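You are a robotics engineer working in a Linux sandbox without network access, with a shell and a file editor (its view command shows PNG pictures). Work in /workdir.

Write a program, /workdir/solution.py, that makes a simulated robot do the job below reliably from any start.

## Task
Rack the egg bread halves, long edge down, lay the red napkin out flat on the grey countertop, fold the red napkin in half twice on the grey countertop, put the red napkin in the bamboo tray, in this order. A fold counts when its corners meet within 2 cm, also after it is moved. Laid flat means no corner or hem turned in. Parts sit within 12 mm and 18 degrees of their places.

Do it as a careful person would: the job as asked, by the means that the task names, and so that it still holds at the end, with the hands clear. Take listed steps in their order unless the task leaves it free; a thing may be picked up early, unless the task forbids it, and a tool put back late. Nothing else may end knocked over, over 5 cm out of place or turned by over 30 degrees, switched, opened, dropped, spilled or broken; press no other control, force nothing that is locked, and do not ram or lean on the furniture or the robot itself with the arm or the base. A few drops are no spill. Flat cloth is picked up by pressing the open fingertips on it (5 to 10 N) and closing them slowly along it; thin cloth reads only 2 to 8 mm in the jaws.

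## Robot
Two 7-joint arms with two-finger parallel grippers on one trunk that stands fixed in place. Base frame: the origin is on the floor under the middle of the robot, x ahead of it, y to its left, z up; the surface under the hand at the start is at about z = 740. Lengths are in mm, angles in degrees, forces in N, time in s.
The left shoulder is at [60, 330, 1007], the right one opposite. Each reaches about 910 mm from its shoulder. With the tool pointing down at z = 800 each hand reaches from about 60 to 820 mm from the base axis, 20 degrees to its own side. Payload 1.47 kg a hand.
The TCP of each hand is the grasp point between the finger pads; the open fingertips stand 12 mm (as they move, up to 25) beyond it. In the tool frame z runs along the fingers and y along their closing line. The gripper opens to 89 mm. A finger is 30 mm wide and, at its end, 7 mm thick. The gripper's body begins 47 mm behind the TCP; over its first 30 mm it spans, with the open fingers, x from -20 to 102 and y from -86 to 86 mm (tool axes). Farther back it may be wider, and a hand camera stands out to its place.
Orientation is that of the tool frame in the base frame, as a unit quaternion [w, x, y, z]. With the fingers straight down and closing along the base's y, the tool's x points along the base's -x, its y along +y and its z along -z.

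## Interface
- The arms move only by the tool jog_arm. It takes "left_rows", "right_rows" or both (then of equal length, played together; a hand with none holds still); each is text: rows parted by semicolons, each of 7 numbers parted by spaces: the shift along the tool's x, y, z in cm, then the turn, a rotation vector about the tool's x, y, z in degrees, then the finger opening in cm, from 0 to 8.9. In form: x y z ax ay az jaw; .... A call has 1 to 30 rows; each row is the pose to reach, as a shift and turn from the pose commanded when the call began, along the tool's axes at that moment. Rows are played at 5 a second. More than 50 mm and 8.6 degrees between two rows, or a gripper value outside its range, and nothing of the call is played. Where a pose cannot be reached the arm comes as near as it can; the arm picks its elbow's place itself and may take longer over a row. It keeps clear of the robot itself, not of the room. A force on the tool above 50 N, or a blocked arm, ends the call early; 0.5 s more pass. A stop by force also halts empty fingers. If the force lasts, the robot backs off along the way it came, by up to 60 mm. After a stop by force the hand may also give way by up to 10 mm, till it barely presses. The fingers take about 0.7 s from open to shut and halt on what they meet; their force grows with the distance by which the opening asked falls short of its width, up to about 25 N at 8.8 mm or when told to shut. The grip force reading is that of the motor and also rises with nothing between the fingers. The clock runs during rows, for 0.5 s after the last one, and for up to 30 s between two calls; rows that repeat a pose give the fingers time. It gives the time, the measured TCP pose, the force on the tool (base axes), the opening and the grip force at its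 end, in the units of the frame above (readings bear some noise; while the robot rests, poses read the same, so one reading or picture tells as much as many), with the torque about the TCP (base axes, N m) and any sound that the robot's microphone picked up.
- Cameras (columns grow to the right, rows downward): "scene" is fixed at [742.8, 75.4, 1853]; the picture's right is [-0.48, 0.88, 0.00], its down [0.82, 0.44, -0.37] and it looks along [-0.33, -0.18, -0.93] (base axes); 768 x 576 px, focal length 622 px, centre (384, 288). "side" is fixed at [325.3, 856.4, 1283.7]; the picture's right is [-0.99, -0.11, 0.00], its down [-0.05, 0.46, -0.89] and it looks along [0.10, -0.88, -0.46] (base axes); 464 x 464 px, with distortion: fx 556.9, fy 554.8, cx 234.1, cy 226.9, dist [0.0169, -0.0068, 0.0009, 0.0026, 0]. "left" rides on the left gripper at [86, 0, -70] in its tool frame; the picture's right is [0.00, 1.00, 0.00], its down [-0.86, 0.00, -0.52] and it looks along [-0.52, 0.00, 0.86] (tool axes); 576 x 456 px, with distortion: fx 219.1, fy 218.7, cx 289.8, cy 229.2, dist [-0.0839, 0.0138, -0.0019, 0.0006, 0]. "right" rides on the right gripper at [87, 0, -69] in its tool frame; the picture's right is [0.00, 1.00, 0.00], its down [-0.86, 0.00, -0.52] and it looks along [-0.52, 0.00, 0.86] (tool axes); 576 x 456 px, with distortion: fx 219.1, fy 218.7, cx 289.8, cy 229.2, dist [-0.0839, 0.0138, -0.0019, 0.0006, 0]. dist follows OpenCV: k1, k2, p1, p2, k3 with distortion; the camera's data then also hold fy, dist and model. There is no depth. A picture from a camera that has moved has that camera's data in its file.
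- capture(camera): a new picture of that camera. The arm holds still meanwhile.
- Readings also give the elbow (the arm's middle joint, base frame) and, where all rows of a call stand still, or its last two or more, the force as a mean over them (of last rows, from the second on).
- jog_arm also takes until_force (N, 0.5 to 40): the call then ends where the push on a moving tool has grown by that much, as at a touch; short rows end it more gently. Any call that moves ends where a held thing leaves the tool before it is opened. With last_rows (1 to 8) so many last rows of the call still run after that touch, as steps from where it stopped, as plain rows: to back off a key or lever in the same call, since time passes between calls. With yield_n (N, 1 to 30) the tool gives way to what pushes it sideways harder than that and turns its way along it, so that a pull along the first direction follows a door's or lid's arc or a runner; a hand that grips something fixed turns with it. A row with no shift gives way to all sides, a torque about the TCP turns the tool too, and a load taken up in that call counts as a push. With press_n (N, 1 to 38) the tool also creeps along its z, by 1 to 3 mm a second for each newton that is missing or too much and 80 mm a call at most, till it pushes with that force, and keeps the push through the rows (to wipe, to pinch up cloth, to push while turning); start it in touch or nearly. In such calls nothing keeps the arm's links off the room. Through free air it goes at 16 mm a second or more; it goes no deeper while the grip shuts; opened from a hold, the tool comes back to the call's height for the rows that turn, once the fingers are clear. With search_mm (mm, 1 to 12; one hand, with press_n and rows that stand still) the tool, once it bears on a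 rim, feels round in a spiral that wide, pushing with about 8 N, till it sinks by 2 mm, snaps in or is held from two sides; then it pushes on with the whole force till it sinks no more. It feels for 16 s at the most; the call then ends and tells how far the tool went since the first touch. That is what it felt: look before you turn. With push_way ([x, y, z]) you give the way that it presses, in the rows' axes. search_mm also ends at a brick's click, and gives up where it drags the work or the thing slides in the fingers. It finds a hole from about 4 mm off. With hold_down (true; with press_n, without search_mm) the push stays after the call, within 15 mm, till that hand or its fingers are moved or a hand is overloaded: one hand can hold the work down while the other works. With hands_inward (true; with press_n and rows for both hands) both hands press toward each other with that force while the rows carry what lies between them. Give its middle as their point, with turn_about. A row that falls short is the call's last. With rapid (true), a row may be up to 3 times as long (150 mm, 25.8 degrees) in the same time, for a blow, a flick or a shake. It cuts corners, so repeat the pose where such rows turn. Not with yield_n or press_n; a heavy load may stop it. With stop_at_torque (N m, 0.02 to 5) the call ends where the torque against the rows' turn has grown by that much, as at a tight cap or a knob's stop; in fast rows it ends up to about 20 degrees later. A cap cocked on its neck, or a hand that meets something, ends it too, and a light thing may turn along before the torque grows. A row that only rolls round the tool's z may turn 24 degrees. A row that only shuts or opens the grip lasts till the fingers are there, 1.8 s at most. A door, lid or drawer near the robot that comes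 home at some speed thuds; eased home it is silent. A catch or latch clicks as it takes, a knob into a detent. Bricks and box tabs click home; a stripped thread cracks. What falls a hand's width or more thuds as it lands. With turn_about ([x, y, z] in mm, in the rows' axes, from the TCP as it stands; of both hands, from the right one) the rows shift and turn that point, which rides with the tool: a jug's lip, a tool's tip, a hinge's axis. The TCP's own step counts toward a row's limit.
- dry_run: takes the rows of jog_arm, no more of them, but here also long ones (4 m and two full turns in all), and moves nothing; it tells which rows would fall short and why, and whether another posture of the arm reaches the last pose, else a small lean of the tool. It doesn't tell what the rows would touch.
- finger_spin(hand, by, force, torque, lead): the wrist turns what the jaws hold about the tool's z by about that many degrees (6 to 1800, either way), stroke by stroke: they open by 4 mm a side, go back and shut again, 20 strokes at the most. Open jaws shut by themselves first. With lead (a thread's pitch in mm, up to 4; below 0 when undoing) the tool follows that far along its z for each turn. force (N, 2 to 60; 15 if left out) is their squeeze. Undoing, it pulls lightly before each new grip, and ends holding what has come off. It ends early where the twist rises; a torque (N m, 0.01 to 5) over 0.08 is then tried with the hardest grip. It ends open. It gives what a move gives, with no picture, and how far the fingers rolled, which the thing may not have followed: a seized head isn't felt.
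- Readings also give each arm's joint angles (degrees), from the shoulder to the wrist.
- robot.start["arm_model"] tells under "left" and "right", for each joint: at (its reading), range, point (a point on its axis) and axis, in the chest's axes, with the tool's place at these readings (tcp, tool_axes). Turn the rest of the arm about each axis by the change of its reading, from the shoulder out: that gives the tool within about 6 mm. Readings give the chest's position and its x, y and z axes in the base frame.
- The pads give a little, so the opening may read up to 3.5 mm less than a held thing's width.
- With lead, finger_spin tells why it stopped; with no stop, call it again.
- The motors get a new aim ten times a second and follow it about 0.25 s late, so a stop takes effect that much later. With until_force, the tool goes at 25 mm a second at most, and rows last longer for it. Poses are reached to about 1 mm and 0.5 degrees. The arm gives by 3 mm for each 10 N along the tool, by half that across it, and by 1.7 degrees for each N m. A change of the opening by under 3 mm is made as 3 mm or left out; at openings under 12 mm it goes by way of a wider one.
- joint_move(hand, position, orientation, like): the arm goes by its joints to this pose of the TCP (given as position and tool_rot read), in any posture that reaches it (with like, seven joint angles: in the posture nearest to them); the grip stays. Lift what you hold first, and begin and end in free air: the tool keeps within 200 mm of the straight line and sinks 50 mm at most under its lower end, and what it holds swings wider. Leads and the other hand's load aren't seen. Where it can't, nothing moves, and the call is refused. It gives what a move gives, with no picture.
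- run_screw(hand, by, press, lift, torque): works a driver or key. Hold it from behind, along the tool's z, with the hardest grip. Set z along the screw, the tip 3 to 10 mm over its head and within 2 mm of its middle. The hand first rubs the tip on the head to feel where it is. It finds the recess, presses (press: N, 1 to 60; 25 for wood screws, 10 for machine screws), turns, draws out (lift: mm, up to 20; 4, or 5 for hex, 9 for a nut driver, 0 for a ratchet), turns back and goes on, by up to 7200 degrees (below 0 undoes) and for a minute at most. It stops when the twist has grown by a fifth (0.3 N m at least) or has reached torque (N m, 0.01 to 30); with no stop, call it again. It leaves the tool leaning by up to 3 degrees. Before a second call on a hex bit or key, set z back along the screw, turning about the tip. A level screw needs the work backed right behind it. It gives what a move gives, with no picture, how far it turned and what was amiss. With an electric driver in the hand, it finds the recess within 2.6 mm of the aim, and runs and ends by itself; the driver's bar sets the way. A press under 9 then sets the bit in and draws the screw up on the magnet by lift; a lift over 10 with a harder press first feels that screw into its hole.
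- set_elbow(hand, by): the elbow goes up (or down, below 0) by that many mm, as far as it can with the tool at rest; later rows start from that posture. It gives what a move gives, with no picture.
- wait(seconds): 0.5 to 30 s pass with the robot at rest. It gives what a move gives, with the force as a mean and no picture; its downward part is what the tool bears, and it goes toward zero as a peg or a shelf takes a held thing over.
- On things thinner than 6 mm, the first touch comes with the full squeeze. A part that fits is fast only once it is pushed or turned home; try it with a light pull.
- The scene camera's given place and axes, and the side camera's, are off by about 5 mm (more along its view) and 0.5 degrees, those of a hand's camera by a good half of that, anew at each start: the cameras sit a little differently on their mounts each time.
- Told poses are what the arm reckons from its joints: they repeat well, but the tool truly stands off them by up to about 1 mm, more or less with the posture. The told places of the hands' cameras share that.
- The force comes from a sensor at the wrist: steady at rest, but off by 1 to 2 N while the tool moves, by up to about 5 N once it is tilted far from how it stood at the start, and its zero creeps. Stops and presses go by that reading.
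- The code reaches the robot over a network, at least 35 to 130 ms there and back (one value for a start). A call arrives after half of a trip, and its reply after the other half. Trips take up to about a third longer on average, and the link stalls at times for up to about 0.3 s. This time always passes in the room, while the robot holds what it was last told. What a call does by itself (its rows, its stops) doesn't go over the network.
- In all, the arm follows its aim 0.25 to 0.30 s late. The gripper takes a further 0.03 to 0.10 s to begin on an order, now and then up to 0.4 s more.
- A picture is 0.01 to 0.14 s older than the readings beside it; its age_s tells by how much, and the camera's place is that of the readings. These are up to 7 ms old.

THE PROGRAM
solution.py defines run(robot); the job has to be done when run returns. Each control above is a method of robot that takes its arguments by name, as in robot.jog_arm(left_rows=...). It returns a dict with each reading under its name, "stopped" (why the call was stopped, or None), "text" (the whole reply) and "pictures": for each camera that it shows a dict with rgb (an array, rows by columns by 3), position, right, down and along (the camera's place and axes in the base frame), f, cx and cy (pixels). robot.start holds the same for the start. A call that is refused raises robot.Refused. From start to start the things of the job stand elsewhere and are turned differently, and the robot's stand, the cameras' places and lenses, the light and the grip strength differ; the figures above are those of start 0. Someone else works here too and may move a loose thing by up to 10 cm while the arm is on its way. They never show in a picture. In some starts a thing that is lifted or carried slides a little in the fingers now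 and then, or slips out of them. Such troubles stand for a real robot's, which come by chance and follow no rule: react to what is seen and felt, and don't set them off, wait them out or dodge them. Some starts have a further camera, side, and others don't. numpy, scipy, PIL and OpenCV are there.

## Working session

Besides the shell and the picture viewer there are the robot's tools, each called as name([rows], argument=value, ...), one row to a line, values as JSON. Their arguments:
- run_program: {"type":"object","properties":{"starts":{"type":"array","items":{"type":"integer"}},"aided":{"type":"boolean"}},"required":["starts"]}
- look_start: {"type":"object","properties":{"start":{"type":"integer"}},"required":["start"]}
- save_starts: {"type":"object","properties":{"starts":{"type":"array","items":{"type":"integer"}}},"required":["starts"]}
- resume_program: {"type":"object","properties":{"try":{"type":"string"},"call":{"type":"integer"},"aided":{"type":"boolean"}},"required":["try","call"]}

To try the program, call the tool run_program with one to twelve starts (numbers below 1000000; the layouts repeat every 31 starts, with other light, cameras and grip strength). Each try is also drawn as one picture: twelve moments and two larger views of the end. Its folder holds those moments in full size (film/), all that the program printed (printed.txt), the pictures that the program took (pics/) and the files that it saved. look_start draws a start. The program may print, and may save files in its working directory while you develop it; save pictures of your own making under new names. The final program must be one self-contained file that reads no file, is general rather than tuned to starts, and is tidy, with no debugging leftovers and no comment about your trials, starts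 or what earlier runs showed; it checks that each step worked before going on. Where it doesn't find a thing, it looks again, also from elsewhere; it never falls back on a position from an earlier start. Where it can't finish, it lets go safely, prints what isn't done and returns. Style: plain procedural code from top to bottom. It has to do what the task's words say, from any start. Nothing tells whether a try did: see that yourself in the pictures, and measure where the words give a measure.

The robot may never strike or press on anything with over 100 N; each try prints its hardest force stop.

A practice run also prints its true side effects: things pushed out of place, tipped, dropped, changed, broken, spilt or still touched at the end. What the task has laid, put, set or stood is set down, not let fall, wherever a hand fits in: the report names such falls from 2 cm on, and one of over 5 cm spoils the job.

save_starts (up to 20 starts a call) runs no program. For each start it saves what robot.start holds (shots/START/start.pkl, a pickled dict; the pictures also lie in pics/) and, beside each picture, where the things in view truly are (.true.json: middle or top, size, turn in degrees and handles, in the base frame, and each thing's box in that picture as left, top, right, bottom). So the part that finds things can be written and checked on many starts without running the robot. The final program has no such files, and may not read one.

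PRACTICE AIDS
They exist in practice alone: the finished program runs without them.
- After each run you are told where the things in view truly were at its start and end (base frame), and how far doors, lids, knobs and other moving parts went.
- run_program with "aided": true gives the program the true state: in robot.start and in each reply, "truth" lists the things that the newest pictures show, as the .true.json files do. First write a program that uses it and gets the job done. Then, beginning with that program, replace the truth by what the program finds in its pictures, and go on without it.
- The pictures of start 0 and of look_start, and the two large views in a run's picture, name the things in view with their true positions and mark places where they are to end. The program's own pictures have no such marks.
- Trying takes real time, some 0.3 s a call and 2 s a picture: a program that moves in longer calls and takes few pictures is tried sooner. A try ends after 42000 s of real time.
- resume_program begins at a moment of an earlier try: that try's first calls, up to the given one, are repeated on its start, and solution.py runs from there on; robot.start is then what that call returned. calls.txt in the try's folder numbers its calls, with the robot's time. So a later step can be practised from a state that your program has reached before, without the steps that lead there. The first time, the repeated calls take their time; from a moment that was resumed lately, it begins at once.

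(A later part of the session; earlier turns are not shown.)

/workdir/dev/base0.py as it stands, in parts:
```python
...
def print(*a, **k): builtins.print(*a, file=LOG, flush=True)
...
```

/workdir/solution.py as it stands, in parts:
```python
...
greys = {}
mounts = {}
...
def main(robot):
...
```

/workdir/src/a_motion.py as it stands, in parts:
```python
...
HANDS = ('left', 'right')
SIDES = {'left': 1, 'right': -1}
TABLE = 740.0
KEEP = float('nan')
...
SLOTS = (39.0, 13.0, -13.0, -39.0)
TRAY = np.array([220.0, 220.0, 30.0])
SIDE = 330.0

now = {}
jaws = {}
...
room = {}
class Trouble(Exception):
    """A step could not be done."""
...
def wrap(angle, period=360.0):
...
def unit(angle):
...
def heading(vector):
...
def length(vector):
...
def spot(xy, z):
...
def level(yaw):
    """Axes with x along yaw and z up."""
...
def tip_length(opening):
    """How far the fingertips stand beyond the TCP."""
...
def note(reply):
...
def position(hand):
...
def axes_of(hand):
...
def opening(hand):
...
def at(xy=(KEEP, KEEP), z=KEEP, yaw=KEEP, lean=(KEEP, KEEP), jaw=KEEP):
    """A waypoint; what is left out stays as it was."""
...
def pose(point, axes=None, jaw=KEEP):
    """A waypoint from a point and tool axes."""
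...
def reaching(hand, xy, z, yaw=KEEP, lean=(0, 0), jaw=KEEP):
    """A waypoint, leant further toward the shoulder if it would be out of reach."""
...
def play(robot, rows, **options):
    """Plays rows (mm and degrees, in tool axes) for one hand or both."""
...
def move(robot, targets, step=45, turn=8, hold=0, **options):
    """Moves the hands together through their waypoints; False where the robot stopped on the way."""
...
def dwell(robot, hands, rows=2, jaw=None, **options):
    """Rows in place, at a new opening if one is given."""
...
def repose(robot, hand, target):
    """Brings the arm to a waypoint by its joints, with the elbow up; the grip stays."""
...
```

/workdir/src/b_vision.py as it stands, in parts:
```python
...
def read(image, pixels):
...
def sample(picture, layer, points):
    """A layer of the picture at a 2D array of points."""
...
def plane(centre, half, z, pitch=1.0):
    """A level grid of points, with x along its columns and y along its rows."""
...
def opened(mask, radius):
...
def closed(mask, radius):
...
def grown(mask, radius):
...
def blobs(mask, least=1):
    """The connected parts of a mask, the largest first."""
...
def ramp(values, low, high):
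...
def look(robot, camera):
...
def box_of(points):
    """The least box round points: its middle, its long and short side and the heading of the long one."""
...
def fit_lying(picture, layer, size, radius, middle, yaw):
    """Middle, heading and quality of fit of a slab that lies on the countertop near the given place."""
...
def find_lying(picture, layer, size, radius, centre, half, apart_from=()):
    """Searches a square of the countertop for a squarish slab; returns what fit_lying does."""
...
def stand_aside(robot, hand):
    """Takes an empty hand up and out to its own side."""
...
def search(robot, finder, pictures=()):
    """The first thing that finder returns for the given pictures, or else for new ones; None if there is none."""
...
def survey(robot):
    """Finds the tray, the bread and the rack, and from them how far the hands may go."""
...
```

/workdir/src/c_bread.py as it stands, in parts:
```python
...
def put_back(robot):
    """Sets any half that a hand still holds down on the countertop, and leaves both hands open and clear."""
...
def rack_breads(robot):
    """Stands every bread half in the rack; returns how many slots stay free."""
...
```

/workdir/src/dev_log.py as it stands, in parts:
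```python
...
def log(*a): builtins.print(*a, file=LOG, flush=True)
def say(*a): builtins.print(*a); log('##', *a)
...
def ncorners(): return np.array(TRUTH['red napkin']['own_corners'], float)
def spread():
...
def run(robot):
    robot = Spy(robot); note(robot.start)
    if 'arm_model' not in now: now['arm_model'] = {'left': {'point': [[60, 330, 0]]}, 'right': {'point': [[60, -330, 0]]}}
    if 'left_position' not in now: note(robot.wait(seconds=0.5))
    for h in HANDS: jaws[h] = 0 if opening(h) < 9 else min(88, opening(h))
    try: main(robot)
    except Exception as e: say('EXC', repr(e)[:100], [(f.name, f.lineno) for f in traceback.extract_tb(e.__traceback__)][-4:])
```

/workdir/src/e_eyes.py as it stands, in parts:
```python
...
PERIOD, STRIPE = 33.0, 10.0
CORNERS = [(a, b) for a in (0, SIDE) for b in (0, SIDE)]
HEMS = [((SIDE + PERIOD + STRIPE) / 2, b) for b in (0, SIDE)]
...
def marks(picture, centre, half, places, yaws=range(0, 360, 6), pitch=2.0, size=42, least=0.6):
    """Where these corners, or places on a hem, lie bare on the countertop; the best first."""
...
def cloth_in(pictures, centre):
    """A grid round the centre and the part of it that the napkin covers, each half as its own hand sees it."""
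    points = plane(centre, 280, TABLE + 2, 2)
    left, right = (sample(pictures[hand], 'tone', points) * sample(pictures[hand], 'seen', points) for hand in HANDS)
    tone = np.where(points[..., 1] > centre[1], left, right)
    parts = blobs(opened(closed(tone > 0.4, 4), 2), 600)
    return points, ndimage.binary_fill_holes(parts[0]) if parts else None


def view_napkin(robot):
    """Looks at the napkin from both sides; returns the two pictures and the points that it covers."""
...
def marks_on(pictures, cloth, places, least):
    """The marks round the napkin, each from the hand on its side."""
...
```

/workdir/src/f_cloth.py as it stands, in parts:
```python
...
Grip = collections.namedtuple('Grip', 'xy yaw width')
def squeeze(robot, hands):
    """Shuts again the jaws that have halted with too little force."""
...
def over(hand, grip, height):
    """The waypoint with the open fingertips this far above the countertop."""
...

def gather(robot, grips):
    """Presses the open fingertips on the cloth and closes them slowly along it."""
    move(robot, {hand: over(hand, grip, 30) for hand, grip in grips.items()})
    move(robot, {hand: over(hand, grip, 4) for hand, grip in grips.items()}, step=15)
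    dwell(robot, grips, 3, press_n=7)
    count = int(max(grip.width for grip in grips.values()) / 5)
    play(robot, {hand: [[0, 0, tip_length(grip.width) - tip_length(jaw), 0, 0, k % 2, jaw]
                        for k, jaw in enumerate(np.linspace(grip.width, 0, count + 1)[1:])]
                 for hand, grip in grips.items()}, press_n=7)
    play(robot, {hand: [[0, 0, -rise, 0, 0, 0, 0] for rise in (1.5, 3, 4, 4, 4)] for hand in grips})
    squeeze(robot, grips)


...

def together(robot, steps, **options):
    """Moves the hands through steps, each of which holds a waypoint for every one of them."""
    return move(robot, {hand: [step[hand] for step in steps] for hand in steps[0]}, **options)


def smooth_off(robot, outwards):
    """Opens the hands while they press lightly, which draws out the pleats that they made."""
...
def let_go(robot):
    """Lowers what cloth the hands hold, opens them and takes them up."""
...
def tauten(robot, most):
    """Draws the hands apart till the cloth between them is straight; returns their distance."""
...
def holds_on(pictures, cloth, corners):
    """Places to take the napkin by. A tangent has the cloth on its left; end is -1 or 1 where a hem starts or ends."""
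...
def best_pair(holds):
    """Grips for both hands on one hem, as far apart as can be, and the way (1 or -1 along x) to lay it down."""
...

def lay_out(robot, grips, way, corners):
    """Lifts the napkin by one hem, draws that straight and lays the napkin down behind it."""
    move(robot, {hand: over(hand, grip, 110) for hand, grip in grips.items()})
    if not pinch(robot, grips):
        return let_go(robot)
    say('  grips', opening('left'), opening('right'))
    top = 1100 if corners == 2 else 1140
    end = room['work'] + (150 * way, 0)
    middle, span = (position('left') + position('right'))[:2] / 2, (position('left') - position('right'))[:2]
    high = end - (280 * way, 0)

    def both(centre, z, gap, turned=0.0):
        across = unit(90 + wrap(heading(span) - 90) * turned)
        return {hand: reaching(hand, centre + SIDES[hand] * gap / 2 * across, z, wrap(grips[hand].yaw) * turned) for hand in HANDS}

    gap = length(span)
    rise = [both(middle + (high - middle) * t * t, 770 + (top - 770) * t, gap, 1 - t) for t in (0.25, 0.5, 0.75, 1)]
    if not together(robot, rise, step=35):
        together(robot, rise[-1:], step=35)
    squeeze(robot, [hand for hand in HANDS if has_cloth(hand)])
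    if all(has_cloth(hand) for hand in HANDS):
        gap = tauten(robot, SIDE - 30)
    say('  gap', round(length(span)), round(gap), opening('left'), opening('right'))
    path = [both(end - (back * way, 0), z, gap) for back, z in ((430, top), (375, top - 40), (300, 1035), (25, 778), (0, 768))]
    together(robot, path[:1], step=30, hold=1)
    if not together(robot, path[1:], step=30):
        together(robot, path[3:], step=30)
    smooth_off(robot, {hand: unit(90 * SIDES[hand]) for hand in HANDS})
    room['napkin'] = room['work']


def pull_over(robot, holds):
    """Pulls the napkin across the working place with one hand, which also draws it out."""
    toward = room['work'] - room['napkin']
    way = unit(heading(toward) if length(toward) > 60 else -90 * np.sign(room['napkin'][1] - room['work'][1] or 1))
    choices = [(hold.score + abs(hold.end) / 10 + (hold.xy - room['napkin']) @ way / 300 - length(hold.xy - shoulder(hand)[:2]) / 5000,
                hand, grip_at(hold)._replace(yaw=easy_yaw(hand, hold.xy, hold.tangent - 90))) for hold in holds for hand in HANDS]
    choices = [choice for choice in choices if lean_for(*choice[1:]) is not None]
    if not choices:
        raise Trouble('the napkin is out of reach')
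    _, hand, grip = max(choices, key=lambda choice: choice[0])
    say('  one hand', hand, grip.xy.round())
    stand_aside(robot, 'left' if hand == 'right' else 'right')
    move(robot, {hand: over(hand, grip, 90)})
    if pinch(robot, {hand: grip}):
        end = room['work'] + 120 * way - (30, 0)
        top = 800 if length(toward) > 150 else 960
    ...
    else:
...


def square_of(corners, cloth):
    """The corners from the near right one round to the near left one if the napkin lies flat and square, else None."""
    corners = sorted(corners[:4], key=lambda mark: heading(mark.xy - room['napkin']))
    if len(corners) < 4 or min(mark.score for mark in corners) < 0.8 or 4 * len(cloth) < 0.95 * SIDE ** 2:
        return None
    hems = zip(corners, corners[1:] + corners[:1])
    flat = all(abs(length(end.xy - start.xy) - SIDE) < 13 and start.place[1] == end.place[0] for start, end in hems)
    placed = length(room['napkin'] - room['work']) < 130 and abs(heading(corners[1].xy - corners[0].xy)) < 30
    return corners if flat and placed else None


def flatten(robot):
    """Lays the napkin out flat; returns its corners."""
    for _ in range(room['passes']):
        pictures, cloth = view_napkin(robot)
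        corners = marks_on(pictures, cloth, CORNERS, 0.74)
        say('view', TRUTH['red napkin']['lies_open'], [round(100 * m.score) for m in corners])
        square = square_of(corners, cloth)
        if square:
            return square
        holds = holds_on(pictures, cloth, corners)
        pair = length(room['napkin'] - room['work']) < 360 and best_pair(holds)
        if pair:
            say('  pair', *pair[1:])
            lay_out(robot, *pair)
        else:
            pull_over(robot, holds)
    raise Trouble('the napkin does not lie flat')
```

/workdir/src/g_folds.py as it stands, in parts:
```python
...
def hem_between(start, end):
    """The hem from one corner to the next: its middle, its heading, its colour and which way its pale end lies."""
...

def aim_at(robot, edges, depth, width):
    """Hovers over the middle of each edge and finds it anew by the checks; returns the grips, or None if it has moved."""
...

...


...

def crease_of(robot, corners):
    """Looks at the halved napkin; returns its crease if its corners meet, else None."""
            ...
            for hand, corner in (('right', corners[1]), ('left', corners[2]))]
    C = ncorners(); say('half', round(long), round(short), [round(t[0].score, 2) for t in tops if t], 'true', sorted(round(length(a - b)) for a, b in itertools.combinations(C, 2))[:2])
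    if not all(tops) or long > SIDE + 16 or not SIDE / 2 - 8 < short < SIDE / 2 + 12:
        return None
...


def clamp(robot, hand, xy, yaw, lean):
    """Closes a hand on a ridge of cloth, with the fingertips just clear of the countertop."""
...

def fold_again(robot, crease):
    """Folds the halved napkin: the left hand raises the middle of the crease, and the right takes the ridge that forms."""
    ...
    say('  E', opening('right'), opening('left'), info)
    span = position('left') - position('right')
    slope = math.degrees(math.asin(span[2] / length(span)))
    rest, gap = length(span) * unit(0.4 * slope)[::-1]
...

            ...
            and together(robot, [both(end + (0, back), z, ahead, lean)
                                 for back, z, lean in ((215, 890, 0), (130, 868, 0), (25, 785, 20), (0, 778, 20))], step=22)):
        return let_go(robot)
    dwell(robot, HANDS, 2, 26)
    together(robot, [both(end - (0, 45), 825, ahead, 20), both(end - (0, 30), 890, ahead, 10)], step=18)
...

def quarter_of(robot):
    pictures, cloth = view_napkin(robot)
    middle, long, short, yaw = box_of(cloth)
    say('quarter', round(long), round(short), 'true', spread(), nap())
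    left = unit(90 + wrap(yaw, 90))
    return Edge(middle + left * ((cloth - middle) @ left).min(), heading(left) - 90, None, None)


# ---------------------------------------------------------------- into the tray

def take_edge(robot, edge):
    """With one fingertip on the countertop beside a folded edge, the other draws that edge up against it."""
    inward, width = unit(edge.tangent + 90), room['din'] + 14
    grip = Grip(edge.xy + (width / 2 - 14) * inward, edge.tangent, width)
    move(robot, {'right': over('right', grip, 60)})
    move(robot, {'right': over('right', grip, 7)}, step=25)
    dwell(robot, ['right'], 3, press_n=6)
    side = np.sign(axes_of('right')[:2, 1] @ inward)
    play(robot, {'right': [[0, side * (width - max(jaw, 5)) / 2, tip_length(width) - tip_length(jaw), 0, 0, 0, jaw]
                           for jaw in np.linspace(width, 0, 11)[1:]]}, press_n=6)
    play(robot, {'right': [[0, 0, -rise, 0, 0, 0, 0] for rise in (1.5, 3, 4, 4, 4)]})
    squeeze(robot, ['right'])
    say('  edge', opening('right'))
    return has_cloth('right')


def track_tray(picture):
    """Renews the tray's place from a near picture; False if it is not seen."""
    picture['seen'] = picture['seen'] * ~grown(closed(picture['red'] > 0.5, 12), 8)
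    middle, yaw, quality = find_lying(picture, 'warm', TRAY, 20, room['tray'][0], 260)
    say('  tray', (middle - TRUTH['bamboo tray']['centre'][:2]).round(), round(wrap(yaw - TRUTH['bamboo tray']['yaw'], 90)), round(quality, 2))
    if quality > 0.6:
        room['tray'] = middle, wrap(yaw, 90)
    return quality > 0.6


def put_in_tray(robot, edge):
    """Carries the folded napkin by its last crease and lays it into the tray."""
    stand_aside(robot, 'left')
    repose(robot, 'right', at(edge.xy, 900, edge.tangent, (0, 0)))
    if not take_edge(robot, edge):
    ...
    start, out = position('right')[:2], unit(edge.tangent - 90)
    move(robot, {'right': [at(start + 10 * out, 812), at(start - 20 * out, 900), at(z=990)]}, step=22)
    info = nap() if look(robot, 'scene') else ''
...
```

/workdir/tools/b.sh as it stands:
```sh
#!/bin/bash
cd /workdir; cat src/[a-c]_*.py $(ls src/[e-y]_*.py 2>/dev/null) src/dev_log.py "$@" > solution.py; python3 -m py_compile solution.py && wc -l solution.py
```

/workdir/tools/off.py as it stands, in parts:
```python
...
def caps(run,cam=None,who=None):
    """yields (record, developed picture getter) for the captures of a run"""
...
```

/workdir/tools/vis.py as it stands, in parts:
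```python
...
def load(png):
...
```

View /workdir/view/a.png

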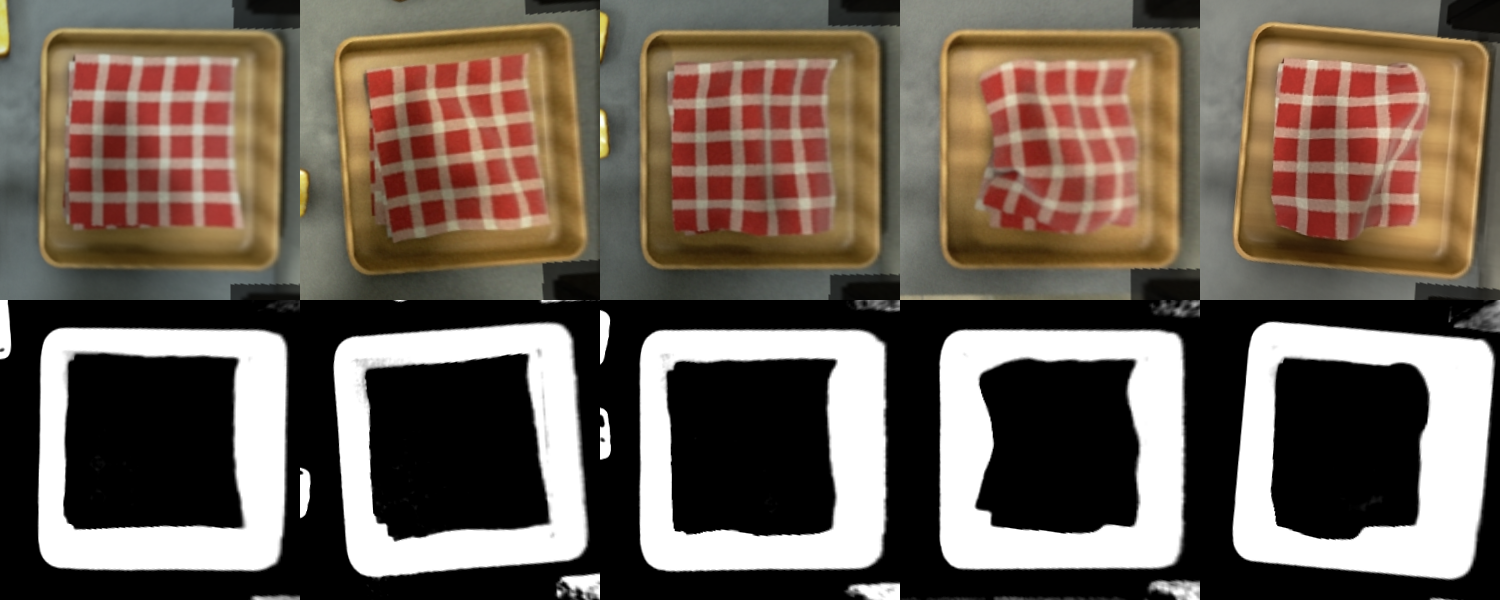

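```bash
cd /workdir; cp -r src /tmp/src_old; python3 - <<'E'
import re
def sub(path, old, new):
    s=open(path).read(); assert s.count(old)==1, (path, old[:60], s.count(old)); open(path,'w').write(s.replace(old,new))
def between(path, a, b, new):
    s=open(path).read(); i=s.index(a); j=s.index(b,i) if b else len(s); open(path,'w').write(s[:i]+new+s[j:])

f='src/f_cloth.py'
between(f,'def gather(','def together(','''def close_along(robot, widths, sideways=None, press=7):
    """Closes the fingers slowly along what they press on; with a side (1 or -1 along y), that finger stays in place."""
    count = int(max(widths.values()) / 5)
    play(robot, {hand: [[0, (sideways[hand] if sideways else 0) * (width - max(jaw, 3)) / 2, tip_length(width) - tip_length(jaw), 0, 0, k % 2, jaw]
                        for k, jaw in enumerate(np.linspace(width, 0, count + 1)[1:])] for hand, width in widths.items()}, press_n=press)
    play(robot, {hand: [[0, 0, -rise, 0, 0, 0, 0] for rise in (1.5, 3, 4, 4, 4)] for hand in widths})
    squeeze(robot, widths)


def gather(robot, grips, sideways=None, floor=0):
    """Presses the open fingertips on the cloth and pinches it up."""
    move(robot, {hand: over(hand, grip, floor + 30) for hand, grip in grips.items()})
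    move(robot, {hand: over(hand, grip, floor + 4) for hand, grip in grips.items()}, step=15)
    dwell(robot, grips, 3, press_n=7)
    close_along(robot, {hand: grip.width for hand, grip in grips.items()}, sideways)


def has_cloth(hand, least=0.7):
    return jaws[hand] == 0 and opening(hand) > least


def pinch(robot, grips, floor=0):
    """Pinches up the cloth, again with a hand that has too little of it; True if all hands have some."""
    poor = grips
    for _ in range(3):
        gather(robot, poor, SIDES, floor)
        poor = {hand: grip for hand, grip in grips.items() if not has_cloth(hand, 1.3)}
        if not poor:
            break
        say('  again', [opening(hand) for hand in poor]) #DEV
    return all(has_cloth(hand) for hand in grips)


''')
between(f,'def lay_out(','def pull_over(','''def lay_out(robot, grips, way, corners):
    """Lifts the napkin by one hem, draws that straight and lays the napkin down behind it.

    Laid away from the robot, its tail is first drawn up over the countertop's edge, which wipes out turned-in corners.
    """
    move(robot, {hand: over(hand, grip, 110) for hand, grip in grips.items()})
    if not pinch(robot, grips):
        return let_go(robot)
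    top, touch = (1110, 1028) if corners == 2 else (1150, 1055)
    end = room['work'] + (150 * way, 0)
    middle, span = (position('left') + position('right'))[:2] / 2, (position('left') - position('right'))[:2]
    high = end - (280 * way, 0)

    def both(centre, z, gap, lean, turned=0.0):
        across = unit(90 + wrap(heading(span) - 90) * turned)
        return {hand: reaching(hand, centre + SIDES[hand] * gap / 2 * across, z, wrap(grips[hand].yaw) * turned, (lean * way, 0))
                for hand in HANDS}

    gap = length(span)
    rise = [both(middle + (high - middle) * t * t, 770 + (top - 770) * t, gap, 25 * t, 1 - t) for t in (0.25, 0.5, 0.75, 1)]
    if not together(robot, rise, step=35):
        together(robot, rise[-1:], step=35)
    squeeze(robot, [hand for hand in HANDS if has_cloth(hand)])
    if all(has_cloth(hand) for hand in HANDS):
        gap = tauten(robot, SIDE - 30)
    log('  gap', round(length(span)), round(gap), opening('left'), opening('right')) #DEV
    if way > 0:
        start = end[0] - max(room['front'] - 140, 110) - 50
        legs = [(start, top, 25), (start, touch - 60, 25), (start - 140, touch - 70, 25)]
    else:
        legs = [(440, top, 25), (440, touch + 22, 25), (250, touch - 35, 25)]
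    path = [both(end - (back * way, 0), z, gap, lean) for back, z, lean in legs + [(110, 865, 12), (25, 790, 0)]]
    path += [both(end - (back * way, 0), z, gap - loose, 0) for back, z, loose in ((12, 782, 6), (0, 768, 30), (0, 767, 0))]
    together(robot, path[:1], step=30, hold=3)
    if not together(robot, path[1:], step=30):
        together(robot, path[-4:], step=30)
    smooth_off(robot, {hand: unit(90 * SIDES[hand]) for hand in HANDS})
    room['napkin'] = room['work']


def wheel(robot):
    """Rests both hands on the spread napkin and turns it by a quarter, so that another hem comes to the far side."""
    centre = room['napkin']

    def both(turn, z):
        middle = centre + (room['work'] - centre) * (turn + 45) / 90
        return {hand: at(middle + 105 * unit(90 * SIDES[hand] + turn), z, 90 * SIDES[hand] + turn, (0, 0), 30) for hand in HANDS}

    if together(robot, [both(-45, 830), both(-45, 772)], step=30):
        dwell(robot, HANDS, 3, press_n=3)
        together(robot, [both(turn, KEEP) for turn in range(-35, 46, 10)], step=15, turn=5.5, press_n=3)
    move(robot, {hand: at(z=850) for hand in HANDS}, step=25)
    room['napkin'] = room['work']


''')
sub(f,"start = end[0] - max(room['front'] - 140, 110) - 50","start = end[0] - max(room['front'] - 90, 160)")
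sub(f,"    say('  one hand', hand, grip.xy.round())\n","    say('  one hand', hand, grip.xy.round()) #DEV\n")
between(f,'def square_of(',None,'''def square_of(corners, cloth):
    """The corners from the near right one round to the near left one if the napkin lies flat and square, else None."""
    corners = sorted(corners[:4], key=lambda mark: heading(mark.xy - room['napkin']))
    if len(corners) < 4 or 4 * len(cloth) < 0.985 * SIDE ** 2:
        return None
    hems = zip(corners, corners[1:] + corners[:1])
    flat = all(-6 < length(end.xy - start.xy) - SIDE < 16 and start.place[1] == end.place[0] for start, end in hems)
    placed = length(room['napkin'] - room['work']) < 90 and abs(heading(corners[1].xy - corners[0].xy)) < 25
    return corners if flat and placed else None


def flatten(robot):
    """Lays the napkin out flat; returns its corners."""
    way = 0
    story = [] #DEV
    for _ in range(24):
        pictures, cloth = view_napkin(robot)
        corners = marks_on(pictures, cloth, CORNERS, 0.74)
        square = square_of(corners, cloth)
        story.append(lies_open()); log('view', story, [round(100 * m.score) for m in corners]) #DEV
        if square:
            say('flat', *story, [round(100 * m.score) for m in square], true_flat()) #DEV
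            return square
        holds = holds_on(pictures, cloth, corners)
        pair = length(room['napkin'] - room['work']) < 360 and best_pair(holds)
        if not pair:
            pull_over(robot, holds)
        elif pair[1] == way == -1 and 4 * len(cloth) > 0.7 * SIDE ** 2:
            story.append('W') #DEV
            wheel(robot)
        else:
            story.append('+-'[pair[1] < 0] + str(pair[2])) #DEV
            lay_out(robot, *pair)
            way = pair[1]
    say('NOT flat', *story) #DEV
    raise Trouble('the napkin does not come to lie flat')
''')

g='src/g_folds.py'
between(g,'def aim_at(','def crease_of(','''def aim_at(robot, edges, depth, width, aside=0):
    """Hovers over the middle of each edge and finds it anew by the checks; returns the grips, or None if it has moved."""
    def grip_for(xy, tangent):
        return Grip(xy + depth * unit(tangent + 90) + aside * unit(tangent), tangent - 90, width)

    move(robot, {hand: over(hand, grip_for(edge.xy, edge.tangent), 62) for hand, edge in edges.items()}, hold=1)
    grips = {}
    for hand, edge in edges.items():
        along, inward = unit(edge.tangent), unit(edge.tangent + 90)
        sought = edge.xy + edge.pale * (PERIOD - STRIPE) / 2 * along
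        found = marks(look(robot, hand), sought, 15, [(HEMS[0][0], edge.colour)], edge.tangent + np.arange(-6, 7, 2), pitch=1.0, size=38)
        log('  aim', hand, found and (round(found[0].score, 2), (found[0].xy - sought).round().tolist())) #DEV
        if not found or abs((found[0].xy - sought) @ along) > 11:
            say('  NO AIM', hand, found and (round(found[0].score, 2), (found[0].xy - sought).round().tolist())) #DEV
            return None
        shift = found[0].xy - sought
        grips[hand] = grip_for(edge.xy + shift @ along * along + np.clip(shift @ inward, -5, 4) * inward, (found[0].yaw + edge.tangent) / 2)
    return grips


def fold_once(robot, corners):
    """Folds the flat napkin so that its crease lies on the near side."""
    hems = {'right': hem_between(*corners[:2]), 'left': hem_between(*corners[2:])}
    for _ in range(3):
        grips = aim_at(robot, hems, 15, 40)
        if not grips:
            break
        gather(robot, grips)
        hems = {hand: hem for hand, hem in hems.items() if not has_cloth(hand, 1.3)}
        if not hems:
            break
        say('  missed', *hems) #DEV
    if hems:
        return let_go(robot)
    gap = length((position('left') - position('right'))[:2])
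    crease = room['work'] - (125, 0)

    def both(back, z, lean):
        return {hand: reaching(hand, crease + (back, SIDES[hand] * gap / 2), z, 90 * SIDES[hand], (-lean, 0)) for hand in HANDS}

    if not (move(robot, {hand: at(z=900) for hand in HANDS}, step=25) and together(robot, [both(260, 945, 0)], step=25, turn=5, hold=1)
            and together(robot, [both(215, 905, 0), both(150, 885, 5), both(25, 776, 25), both(0, 772, 25)], step=22)):
        say('  fold 1 stopped', now['stopped']) #DEV
        return let_go(robot)
    move(robot, {hand: at(z=774, jaw=18) for hand in HANDS}, hold=2)
    together(robot, [both(-30, 820, 25), both(-20, 870, 10)], step=20)
    room['napkin'] = crease + (78, 0)
    return True


''')
sub(g,"    C = ncorners(); say('half', round(long), round(short), [round(t[0].score, 2) for t in tops if t], 'true', sorted(round(length(a - b)) for a, b in itertools.combinations(C, 2))[:2])\n",
 "    say('half', round(long), round(short), [round(t[0].score, 2) for t in tops if t], true_half()) #DEV\n")
between(g,'def fold_again(','    span = position(\'left\') - position(\'right\')\n    slope','''def pinch_crease(robot, crease):
    """The left hand pinches up both layers at the middle of the crease; it spreads out again a pinch of one layer."""
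    for depth in (17, 11, 20, 14, 17):
        grips = aim_at(robot, {'left': crease}, depth, 50, -3)
        if not grips:
            return False
        gather(robot, grips)
        room['M'] = room.get('M', []) + [opening('left')] #DEV
        if 2.45 < opening('left') < 5:
            return True
        dwell(robot, ['left'], 2, press_n=4)
        play(robot, {'left': [[0, 0, tip_length(0) - tip_length(jaw), 0, 0, k % 2, jaw]
                              for k, jaw in enumerate(np.linspace(0, 50, 10)[1:])]}, press_n=4)
        move(robot, {'left': at(z=800)}, step=15)
    say('  M failed', room.pop('M')) #DEV
    return False


def fold_again(robot, crease):
    """Folds the halved napkin: the left hand raises the middle of the crease, and the right takes the ridge that forms."""
    far = unit(crease.tangent + 90)
    repose(robot, 'right', reaching('right', crease.xy + 195 * far, 900, heading(far), 8 * far))
    repose(robot, 'left', at(crease.xy + 10 * far, 880, heading(-far), (0, 0)))
    if not pinch_crease(robot, crease):
        return False
    peak = position('left')[:2] - 35 * far
    move(robot, {'left': at(peak, 800, lean=-15 * far), 'right': at(crease.xy + 150 * far, 850)}, step=10, hold=1)
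    look(robot, 'right') #DEV
    if not (has_cloth('left') and clamp(robot, 'right', peak + 105 * far, heading(far), 4 * far)):
        say('  no ridge', opening('left'), opening('right')) #DEV
        return let_go(robot)
    say('  M', room.pop('M'), 'E', opening('right')) #DEV
''')
sub(g,"(0, 778, 20))], step=22)):\n","(0, 778, 20))], step=22)):\n        say('  fold 2 stopped', now['stopped']) #DEV\n")
between(g,'def quarter_of(',None,'''def quarter_of(robot):
    """Looks at the twice folded napkin; returns its middle, its heading and its size, and whether its corners meet."""
    pictures, cloth = view_napkin(robot)
    middle, long, short, yaw = box_of(cloth)
    yaw = wrap(yaw, 90)
    size = np.ptp(cloth @ level(yaw)[:2, :2], axis=0)
    tip = middle + level(yaw)[:2, :2] @ size / 2
    top = marks(pictures['left'], tip, 16, CORNERS, yaw + 180 + np.arange(-9, 10, 3), least=0.5)
    say('quarter', size.round(), round(yaw), top and (round(top[0].score, 2), (top[0].xy - tip).round().tolist()), true_quarter()) #DEV
    return middle, yaw, size, bool(top) and SIDE / 2 - 8 < short and long < SIDE / 2 + 19


# ---------------------------------------------------------------- into the tray

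def take_edge(robot, middle, yaw, size):
    """With one fingertip on the countertop beside the last crease, the other draws that crease up against it."""
    grip = Grip(middle - (size[1] / 2 - 1) * unit(yaw + 90), yaw, 30)
    repose(robot, 'right', at(grip.xy, 900, yaw, (0, 0)))
    move(robot, {'right': over('right', grip, 60)}, hold=1)
    seen, _, quality = fit_lying(look(robot, 'right'), 'cloth', np.array([*size, 6]), 4, middle, yaw)
    if quality < 0.5 or length(seen - middle) > 10:
        say('  MOVED', (seen - middle).round(), quality) #DEV
        return False
    move(robot, {'right': over('right', grip, 7)}, step=25)
    dwell(robot, ['right'], 3, press_n=6)
    play(robot, {'right': [[0, (max(jaw, 5) - grip.width) / 2, tip_length(grip.width) - tip_length(jaw), 0, 0, 0, jaw]
                           for jaw in np.linspace(grip.width, 0, 11)[1:]]}, press_n=6)
    play(robot, {'right': [[0, 0, -rise, 0, 0, 0, 0] for rise in (1.5, 3, 4, 4, 4)]})
    squeeze(robot, ['right'])
    say('  edge', opening('right'), (seen - middle).round(), round(quality, 2)) #DEV
    return has_cloth('right', 2.45)


def track_tray(picture):
    """Renews the tray's place from a near picture; False if it is not seen."""
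    clear = {**picture, 'seen': picture['seen'] * ~grown(closed(picture['red'] > 0.5, 12), 8)}
    middle, yaw, quality = find_lying(clear, 'warm', TRAY, 20, room['tray'][0], 260)
    log('  tray', middle.round(), round(yaw), round(quality, 2)) #DEV
    if quality > 0.55:
        room['tray'] = middle, wrap(yaw, 90)
    else: say('  TRAY NOT SEEN', quality) #DEV
    return quality > 0.55


def view_tray(robot):
    """Looks into the tray from above with the empty right hand."""
    for _ in range(3):
        middle, yaw = room['tray']
        move(robot, {'right': at(z=max(position('right')[2], 880), jaw=88)})
        repose(robot, 'right', reaching('right', middle + (0, 20), 930, yaw + 90))
        picture = look(robot, 'right')
        if not track_tray(picture):
            room['tray'] = search(robot, tray_in) or room['tray']
        if length(room['tray'][0] - middle) < 25:
            break
    return picture


def put_in_tray(robot):
    """Carries the folded napkin by its last crease to the tray and draws it in over the rim, which keeps its layers straight."""
    start, inward = position('right')[:2], axes_of('right')[:2, 1]
    move(robot, {'right': [at(start + 10 * inward, 812), at(start - 20 * inward, 900), at(z=990)]}, step=22)
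    for _ in range(3):
        middle, yaw = room['tray']
        move(robot, {'right': reaching('right', middle + (-30, 70), 990, yaw + 90, 12 * unit(yaw))}, step=30, turn=5, hold=2)
        if not (has_cloth('right') and track_tray(look(robot, 'right'))) or length(room['tray'][0] - middle) < 25:
            break
    if not has_cloth('right'):
        return let_go(robot)
    middle, yaw = room['tray']
    path = [at(middle + along * unit(yaw), z, yaw + 90, lean * unit(yaw)) for along, z, lean in
            ((-140, 985, 22), (-150, 935, 22), (-100, 930, 22), (-55, 910, 22), (-15, 875, 22), (15, 830, 22), (45, 795, 20), (80, 783, 20))]
    ok = move(robot, {'right': path[:2]}, step=22, hold=1)
    if not ok: say('  SHORT of start', position('right') - path[1][:3], now['stopped']) #DEV
    look(robot, 'scene'); room['hang'] = true_in_tray() #DEV
    ok = move(robot, {'right': path[2:]}, step=14)
    if not ok: say('  SHORT of end', position('right') - path[-1][:3], now['stopped']) #DEV
    dwell(robot, ['right'], 2, 26)
    move(robot, {'right': [pose(position('right') - 45 * axes_of('right')[:, 2]), at(middle + (0, 20), 930, lean=(0, 0))]}, step=22)


def lies_in_tray(robot):
    """Whether the napkin lies folded and square in the middle of the tray."""
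    picture = view_tray(robot)
    middle, yaw = room['tray']
    offsets = plane((0, 0), TRAY[0] / 2 - 10, 0, 1.5)
    points = spot(middle, TABLE + 9) + offsets @ level(yaw).T
    parts = blobs(opened((sample(picture, 'warm', points) < 0.5) & (sample(picture, 'seen', points) > 0.5), 3), 4000)
    if not parts:
        say('TRAY empty') #DEV
        return False
    centre, long, short, turn = box_of(offsets[parts[0]])
    filled = parts[0].sum() * 1.5 ** 2 / (long * short)
    say('TRAY', centre.round(), round(long), round(short), round(wrap(turn, 90)), round(filled, 2), 'true', true_tray()) #DEV
    return length(centre) < 12 and abs(wrap(turn, 90)) < 15 and SIDE / 2 - 10 < short and long < SIDE / 2 + 19 and filled > 0.88


def fetch(robot):
    """Finds the napkin, and if it lies in or on the tray, brings it back to the working place."""
    found = search(robot, napkin_in)
    if not found:
        raise Trouble('the napkin was not found')
    room['napkin'] = found[0]
    for _ in range(3):
        if np.abs(room['napkin'] - room['tray'][0]).max() > 210:
            return
        stand_aside(robot, 'left')
        picture = view_tray(robot)
        middle, yaw = room['tray']
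        offsets = plane((0, 0), 260, 0, 2)
        points = spot(middle, TABLE + 10) + offsets @ level(yaw).T
        depth = ndimage.distance_transform_edt(closed(sample(picture, 'red', points) * sample(picture, 'seen', points) > 0.5, 4))
        depth[np.abs(np.abs(offsets).max(-1) - TRAY[0] / 2) < 45] = 0
        if depth.max() < 4:
            return
        grip = Grip(points.reshape(-1, 3)[depth.argmax(), :2], yaw + 90, 44)
        move(robot, {'right': over('right', grip, 90)})
        if pinch(robot, {'right': grip}, 14):
            end = room['work'] + (-30, 60)
            move(robot, {'right': [at(z=1100), reaching('right', end - (0, 200), 1100, 45)]}, step=30, turn=5)
            move(robot, {'right': [reaching('right', end - (0, 180), 930), reaching('right', end, 790), reaching('right', end, 770)]}, step=25)
            room['napkin'] = room['work'] - (30, 20)
        let_go(robot)
''')
open('src/h_job.py','w').write('''

# ---------------------------------------------------------------- the job

def napkin_round(robot, to_do, last):
    """Goes once through the napkin's steps, for as long as they work, and strikes each off the list."""
    fetch(robot)
    corners = flatten(robot)
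    to_do.pop(0)
    crease = fold_once(robot, corners) and crease_of(robot, corners)
    if not (crease and fold_again(robot, crease)):
        return
    for _ in range(3):
        *lie, neat = quarter_of(robot)
        if not (neat or last):
            return
        stand_aside(robot, 'left')
        if take_edge(robot, *lie):
            break
        let_go(robot)
    else:
        return
    put_in_tray(robot)
    if lies_in_tray(robot):
        to_do.clear()


def run(robot):
    note(robot.start)
    jaws.update({hand: min(opening(hand), 88) for hand in HANDS})
    breads, napkin_steps = len(SLOTS), ['lay the napkin flat', 'fold it twice and put it in the tray']
    to_do = list(napkin_steps)
    try:
        survey(robot)
        if not room.get('skip'): #DEV
            breads = rack_breads(robot)
        say('bread', breads, now['time']) #DEV
        room['work'] = np.array([np.clip(room['front'] + 190, 520, 565), max(75, room['rack'][0][1] + 385)])
        for rounds_left in reversed(range(ROUNDS)):
            to_do = list(napkin_steps)
            napkin_round(robot, to_do, rounds_left == 0)
            if not to_do:
                break
    except (Trouble, robot.Refused) as trouble:
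        print('Stopped:', trouble)
        put_back(robot)
        let_go(robot)
    for hand in HANDS:
        stand_aside(robot, hand)
    to_do = [f'rack {breads} of the bread halves'] * bool(breads) + to_do
    print('Not done: ' + '; '.join(to_do) if to_do else 'Done.')
''')
sub('src/b_vision.py' if False else 'src/a_motion.py',"SIDE = 330.0\n","SIDE = 330.0\nROUNDS = 5\n")
E
grep -n "tone=np.log1p" -A2 src/*.py; grep -n "say(" src/c_bread.py
```

```text
src/b_vision.py:122:                   tone=np.log1p(10 * ramp(red + yellow / 2, 0, 1.2)) / math.log(11) * ramp(2 * red + 0.2 - yellow, 0, 0.1))
src/b_vision.py-123-    picture['no bread'] = picture['seen'] * ~closed(opened(picture['bread'] > 0.7, 3), 8)
src/b_vision.py-124-    return picture
113:        say('  pick', round(short), opening('right'))
229:        say('  seen', round(off[:2] @ unit(room['rack'][1])), 'true', *true_slot(slot))
264:        if short > 5 or tilt: say('  in', slot, 'short', round(short), 'tilt', round(tilt), round(length(across)))
292:    say('  lost', attempt, opening('right'), opening('left'), str(now['stopped'])[:70])
320:        else: say('  no pick')
```

```bash
cd /workdir; python3 - <<'E'
def sub(path, old, new):
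    s=open(path).read(); assert s.count(old)==1, (path, old[:60], s.count(old)); open(path,'w').write(s.replace(old,new))
sub('src/g_folds.py',"start, inward = position('right')[:2], axes_of('right')[:2, 1]","start, out = position('right')[:2], axes_of('right')[:2, 1]")
sub('src/g_folds.py',"[at(start + 10 * inward, 812), at(start - 20 * inward, 900)","[at(start + 10 * out, 812), at(start - 20 * out, 900)")
sub('src/b_vision.py',"    picture['no bread'] =","    picture['cloth'] = ramp(picture['tone'], 0.2, 0.4)\n    picture['no bread'] =")
sub('src/e_eyes.py',"""    parts = blobs(opened(closed(tone > 0.4, 4), 2), 600)
    return points, ndimage.binary_fill_holes(parts[0]) if parts else None""","""    red = sum(sample(pictures[hand], 'red', points) for hand in HANDS) > 0.5
    parts = [part for part in blobs(opened(closed(tone > 0.4, 4), 2), 600) if red[part].mean() > 0.15]
    return points, ndimage.binary_fill_holes(parts[0]) if parts else None""")
c='src/c_bread.py'
sub(c,"say('  pick', round(short), opening('right'))","say('  pick', round(short), opening('right')) #DEV")
sub(c,"say('  seen', round(off[:2] @ unit(room['rack'][1])), 'true', *true_slot(slot))","(say if length(off) > 7 else log)('  seen', round(off[:2] @ unit(room['rack'][1])), 'true', *true_slot(slot)) #DEV")
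sub(c,"if short > 5 or tilt: say('  in', slot, 'short', round(short), 'tilt', round(tilt), round(length(across)))","if short > 5: say('  in', slot, 'short', round(short), 'tilt', round(tilt), round(length(across))) #DEV")
sub(c,"str(now['stopped'])[:70])","str(now['stopped'])[:40]) #DEV")
sub(c,"else: say('  no pick')","else: say('  no pick') #DEV")
d='src/dev_log.py'
s=open(d).read(); i=s.index('def run(robot):')
s=s[:i]+'''def has_truth(): return 'red napkin' in TRUTH
def lies_open(): return TRUTH['red napkin']['lies_open'] if has_truth() else ''
def pairs(): return sorted(round(length(a - b)) for a, b in itertools.combinations(ncorners(), 2))
def true_flat(): return (pairs()[0], int(ncorners()[:, 2].max())) if has_truth() else ''
def true_half(): return pairs()[:2] if has_truth() else ''
def true_quarter(): return f'{spread()} ' + str((ncorners() - spot(ncorners().mean(0), 741)).round().astype(int).tolist()).replace(', ', ',') if has_truth() else ''
def true_in_tray(): return ((ncorners() - spot(room['tray'][0], 745)) @ level(room['tray'][1])).round().astype(int).tolist() if has_truth() else ''
def true_tray():
    if not has_truth(): return ''
    t = TRUTH['bamboo tray']; log('hang', room.get('hang'))
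    return f"{spread()} {str(true_in_tray()).replace(', ', ',')} {((np.array(TRUTH['red napkin']['centre'][:2]) - t['centre'][:2]) @ level(room['tray'][1])[:2, :2]).round()} {TRUTH['red napkin']['top_z']}"
def true_slot(slot):
    if 'breads' not in TRUTH: return ()
    r = TRUTH['toast rack']; yaw = room['rack'][1] + wrap(r['yaw'] - room['rack'][1], 180)
    seat = spot(np.array(r['centre'][:2]) + unit(yaw + 90) * SLOTS[slot], 771)
    t = min(TRUTH['breads'], key=lambda t: length(np.array(t['centre']) - seat))
    return *((np.array(t['centre']) - seat) @ level(yaw)).round().astype(int).tolist(), t['tilt']
def restore(run, n):
    fh = open(f'/workdir/runs/{run}/caps.pkl', 'rb'); best = None
    while True:
        try: r = pickle.load(fh)
        except EOFError: break
        if r['n'] <= n: best = r
    greys.update(best['greys']); mounts.update(best['mounts']); room.update(best['room'])
    now['arm_model'] = best['now']['arm_model']; now['chest position'] = best['now']['chest position']
    for t in best['truth']: TRUTH[t['name']] = t
job = main = run
'''+s[i:].replace("    try: main(robot)","    try: main(robot); log('END', now['time'])")
open(d,'w').write(s)
E
tools/b.sh; python3 -m pyflakes solution.py 2>/dev/null | head; python3 - <<'E'
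import ast,builtins
src=open('/workdir/solution.py').read(); t=ast.parse(src)
import symtable
top=symtable.symtable(src,'s','exec'); g={s.get_name() for s in top.get_symbols() if s.is_assigned() or s.is_imported() or s.is_namespace()}
def walk(tb):
    for s in tb.get_symbols():
        if s.is_global() and s.get_name() not in g and not hasattr(builtins,s.get_name()): print('undefined',tb.get_name(),s.get_name())
    for c in tb.get_children(): walk(c)
walk(top)
E
cat > tools/chk.py <<'E'
import ast,builtins,symtable,re
src=open('/workdir/solution.py').read()
top=symtable.symtable(src,'s','exec'); g={s.get_name() for s in top.get_symbols() if s.is_assigned() or s.is_imported() or s.is_namespace()}
def walk(tb):
    for s in tb.get_symbols():
        if s.is_global() and s.get_name() not in g and not hasattr(builtins,s.get_name()): print('undefined',tb.get_name(),s.get_name())
    for c in tb.get_children(): walk(c)
walk(top)
for n in g:
    if len(re.findall(r'\b'+n+r'\b',src))<2: print('unused',n)
E
python3 tools/chk.py
```

```text
1625 solution.py
unused restore
unused START
unused least_squares
unused HOOPS
```

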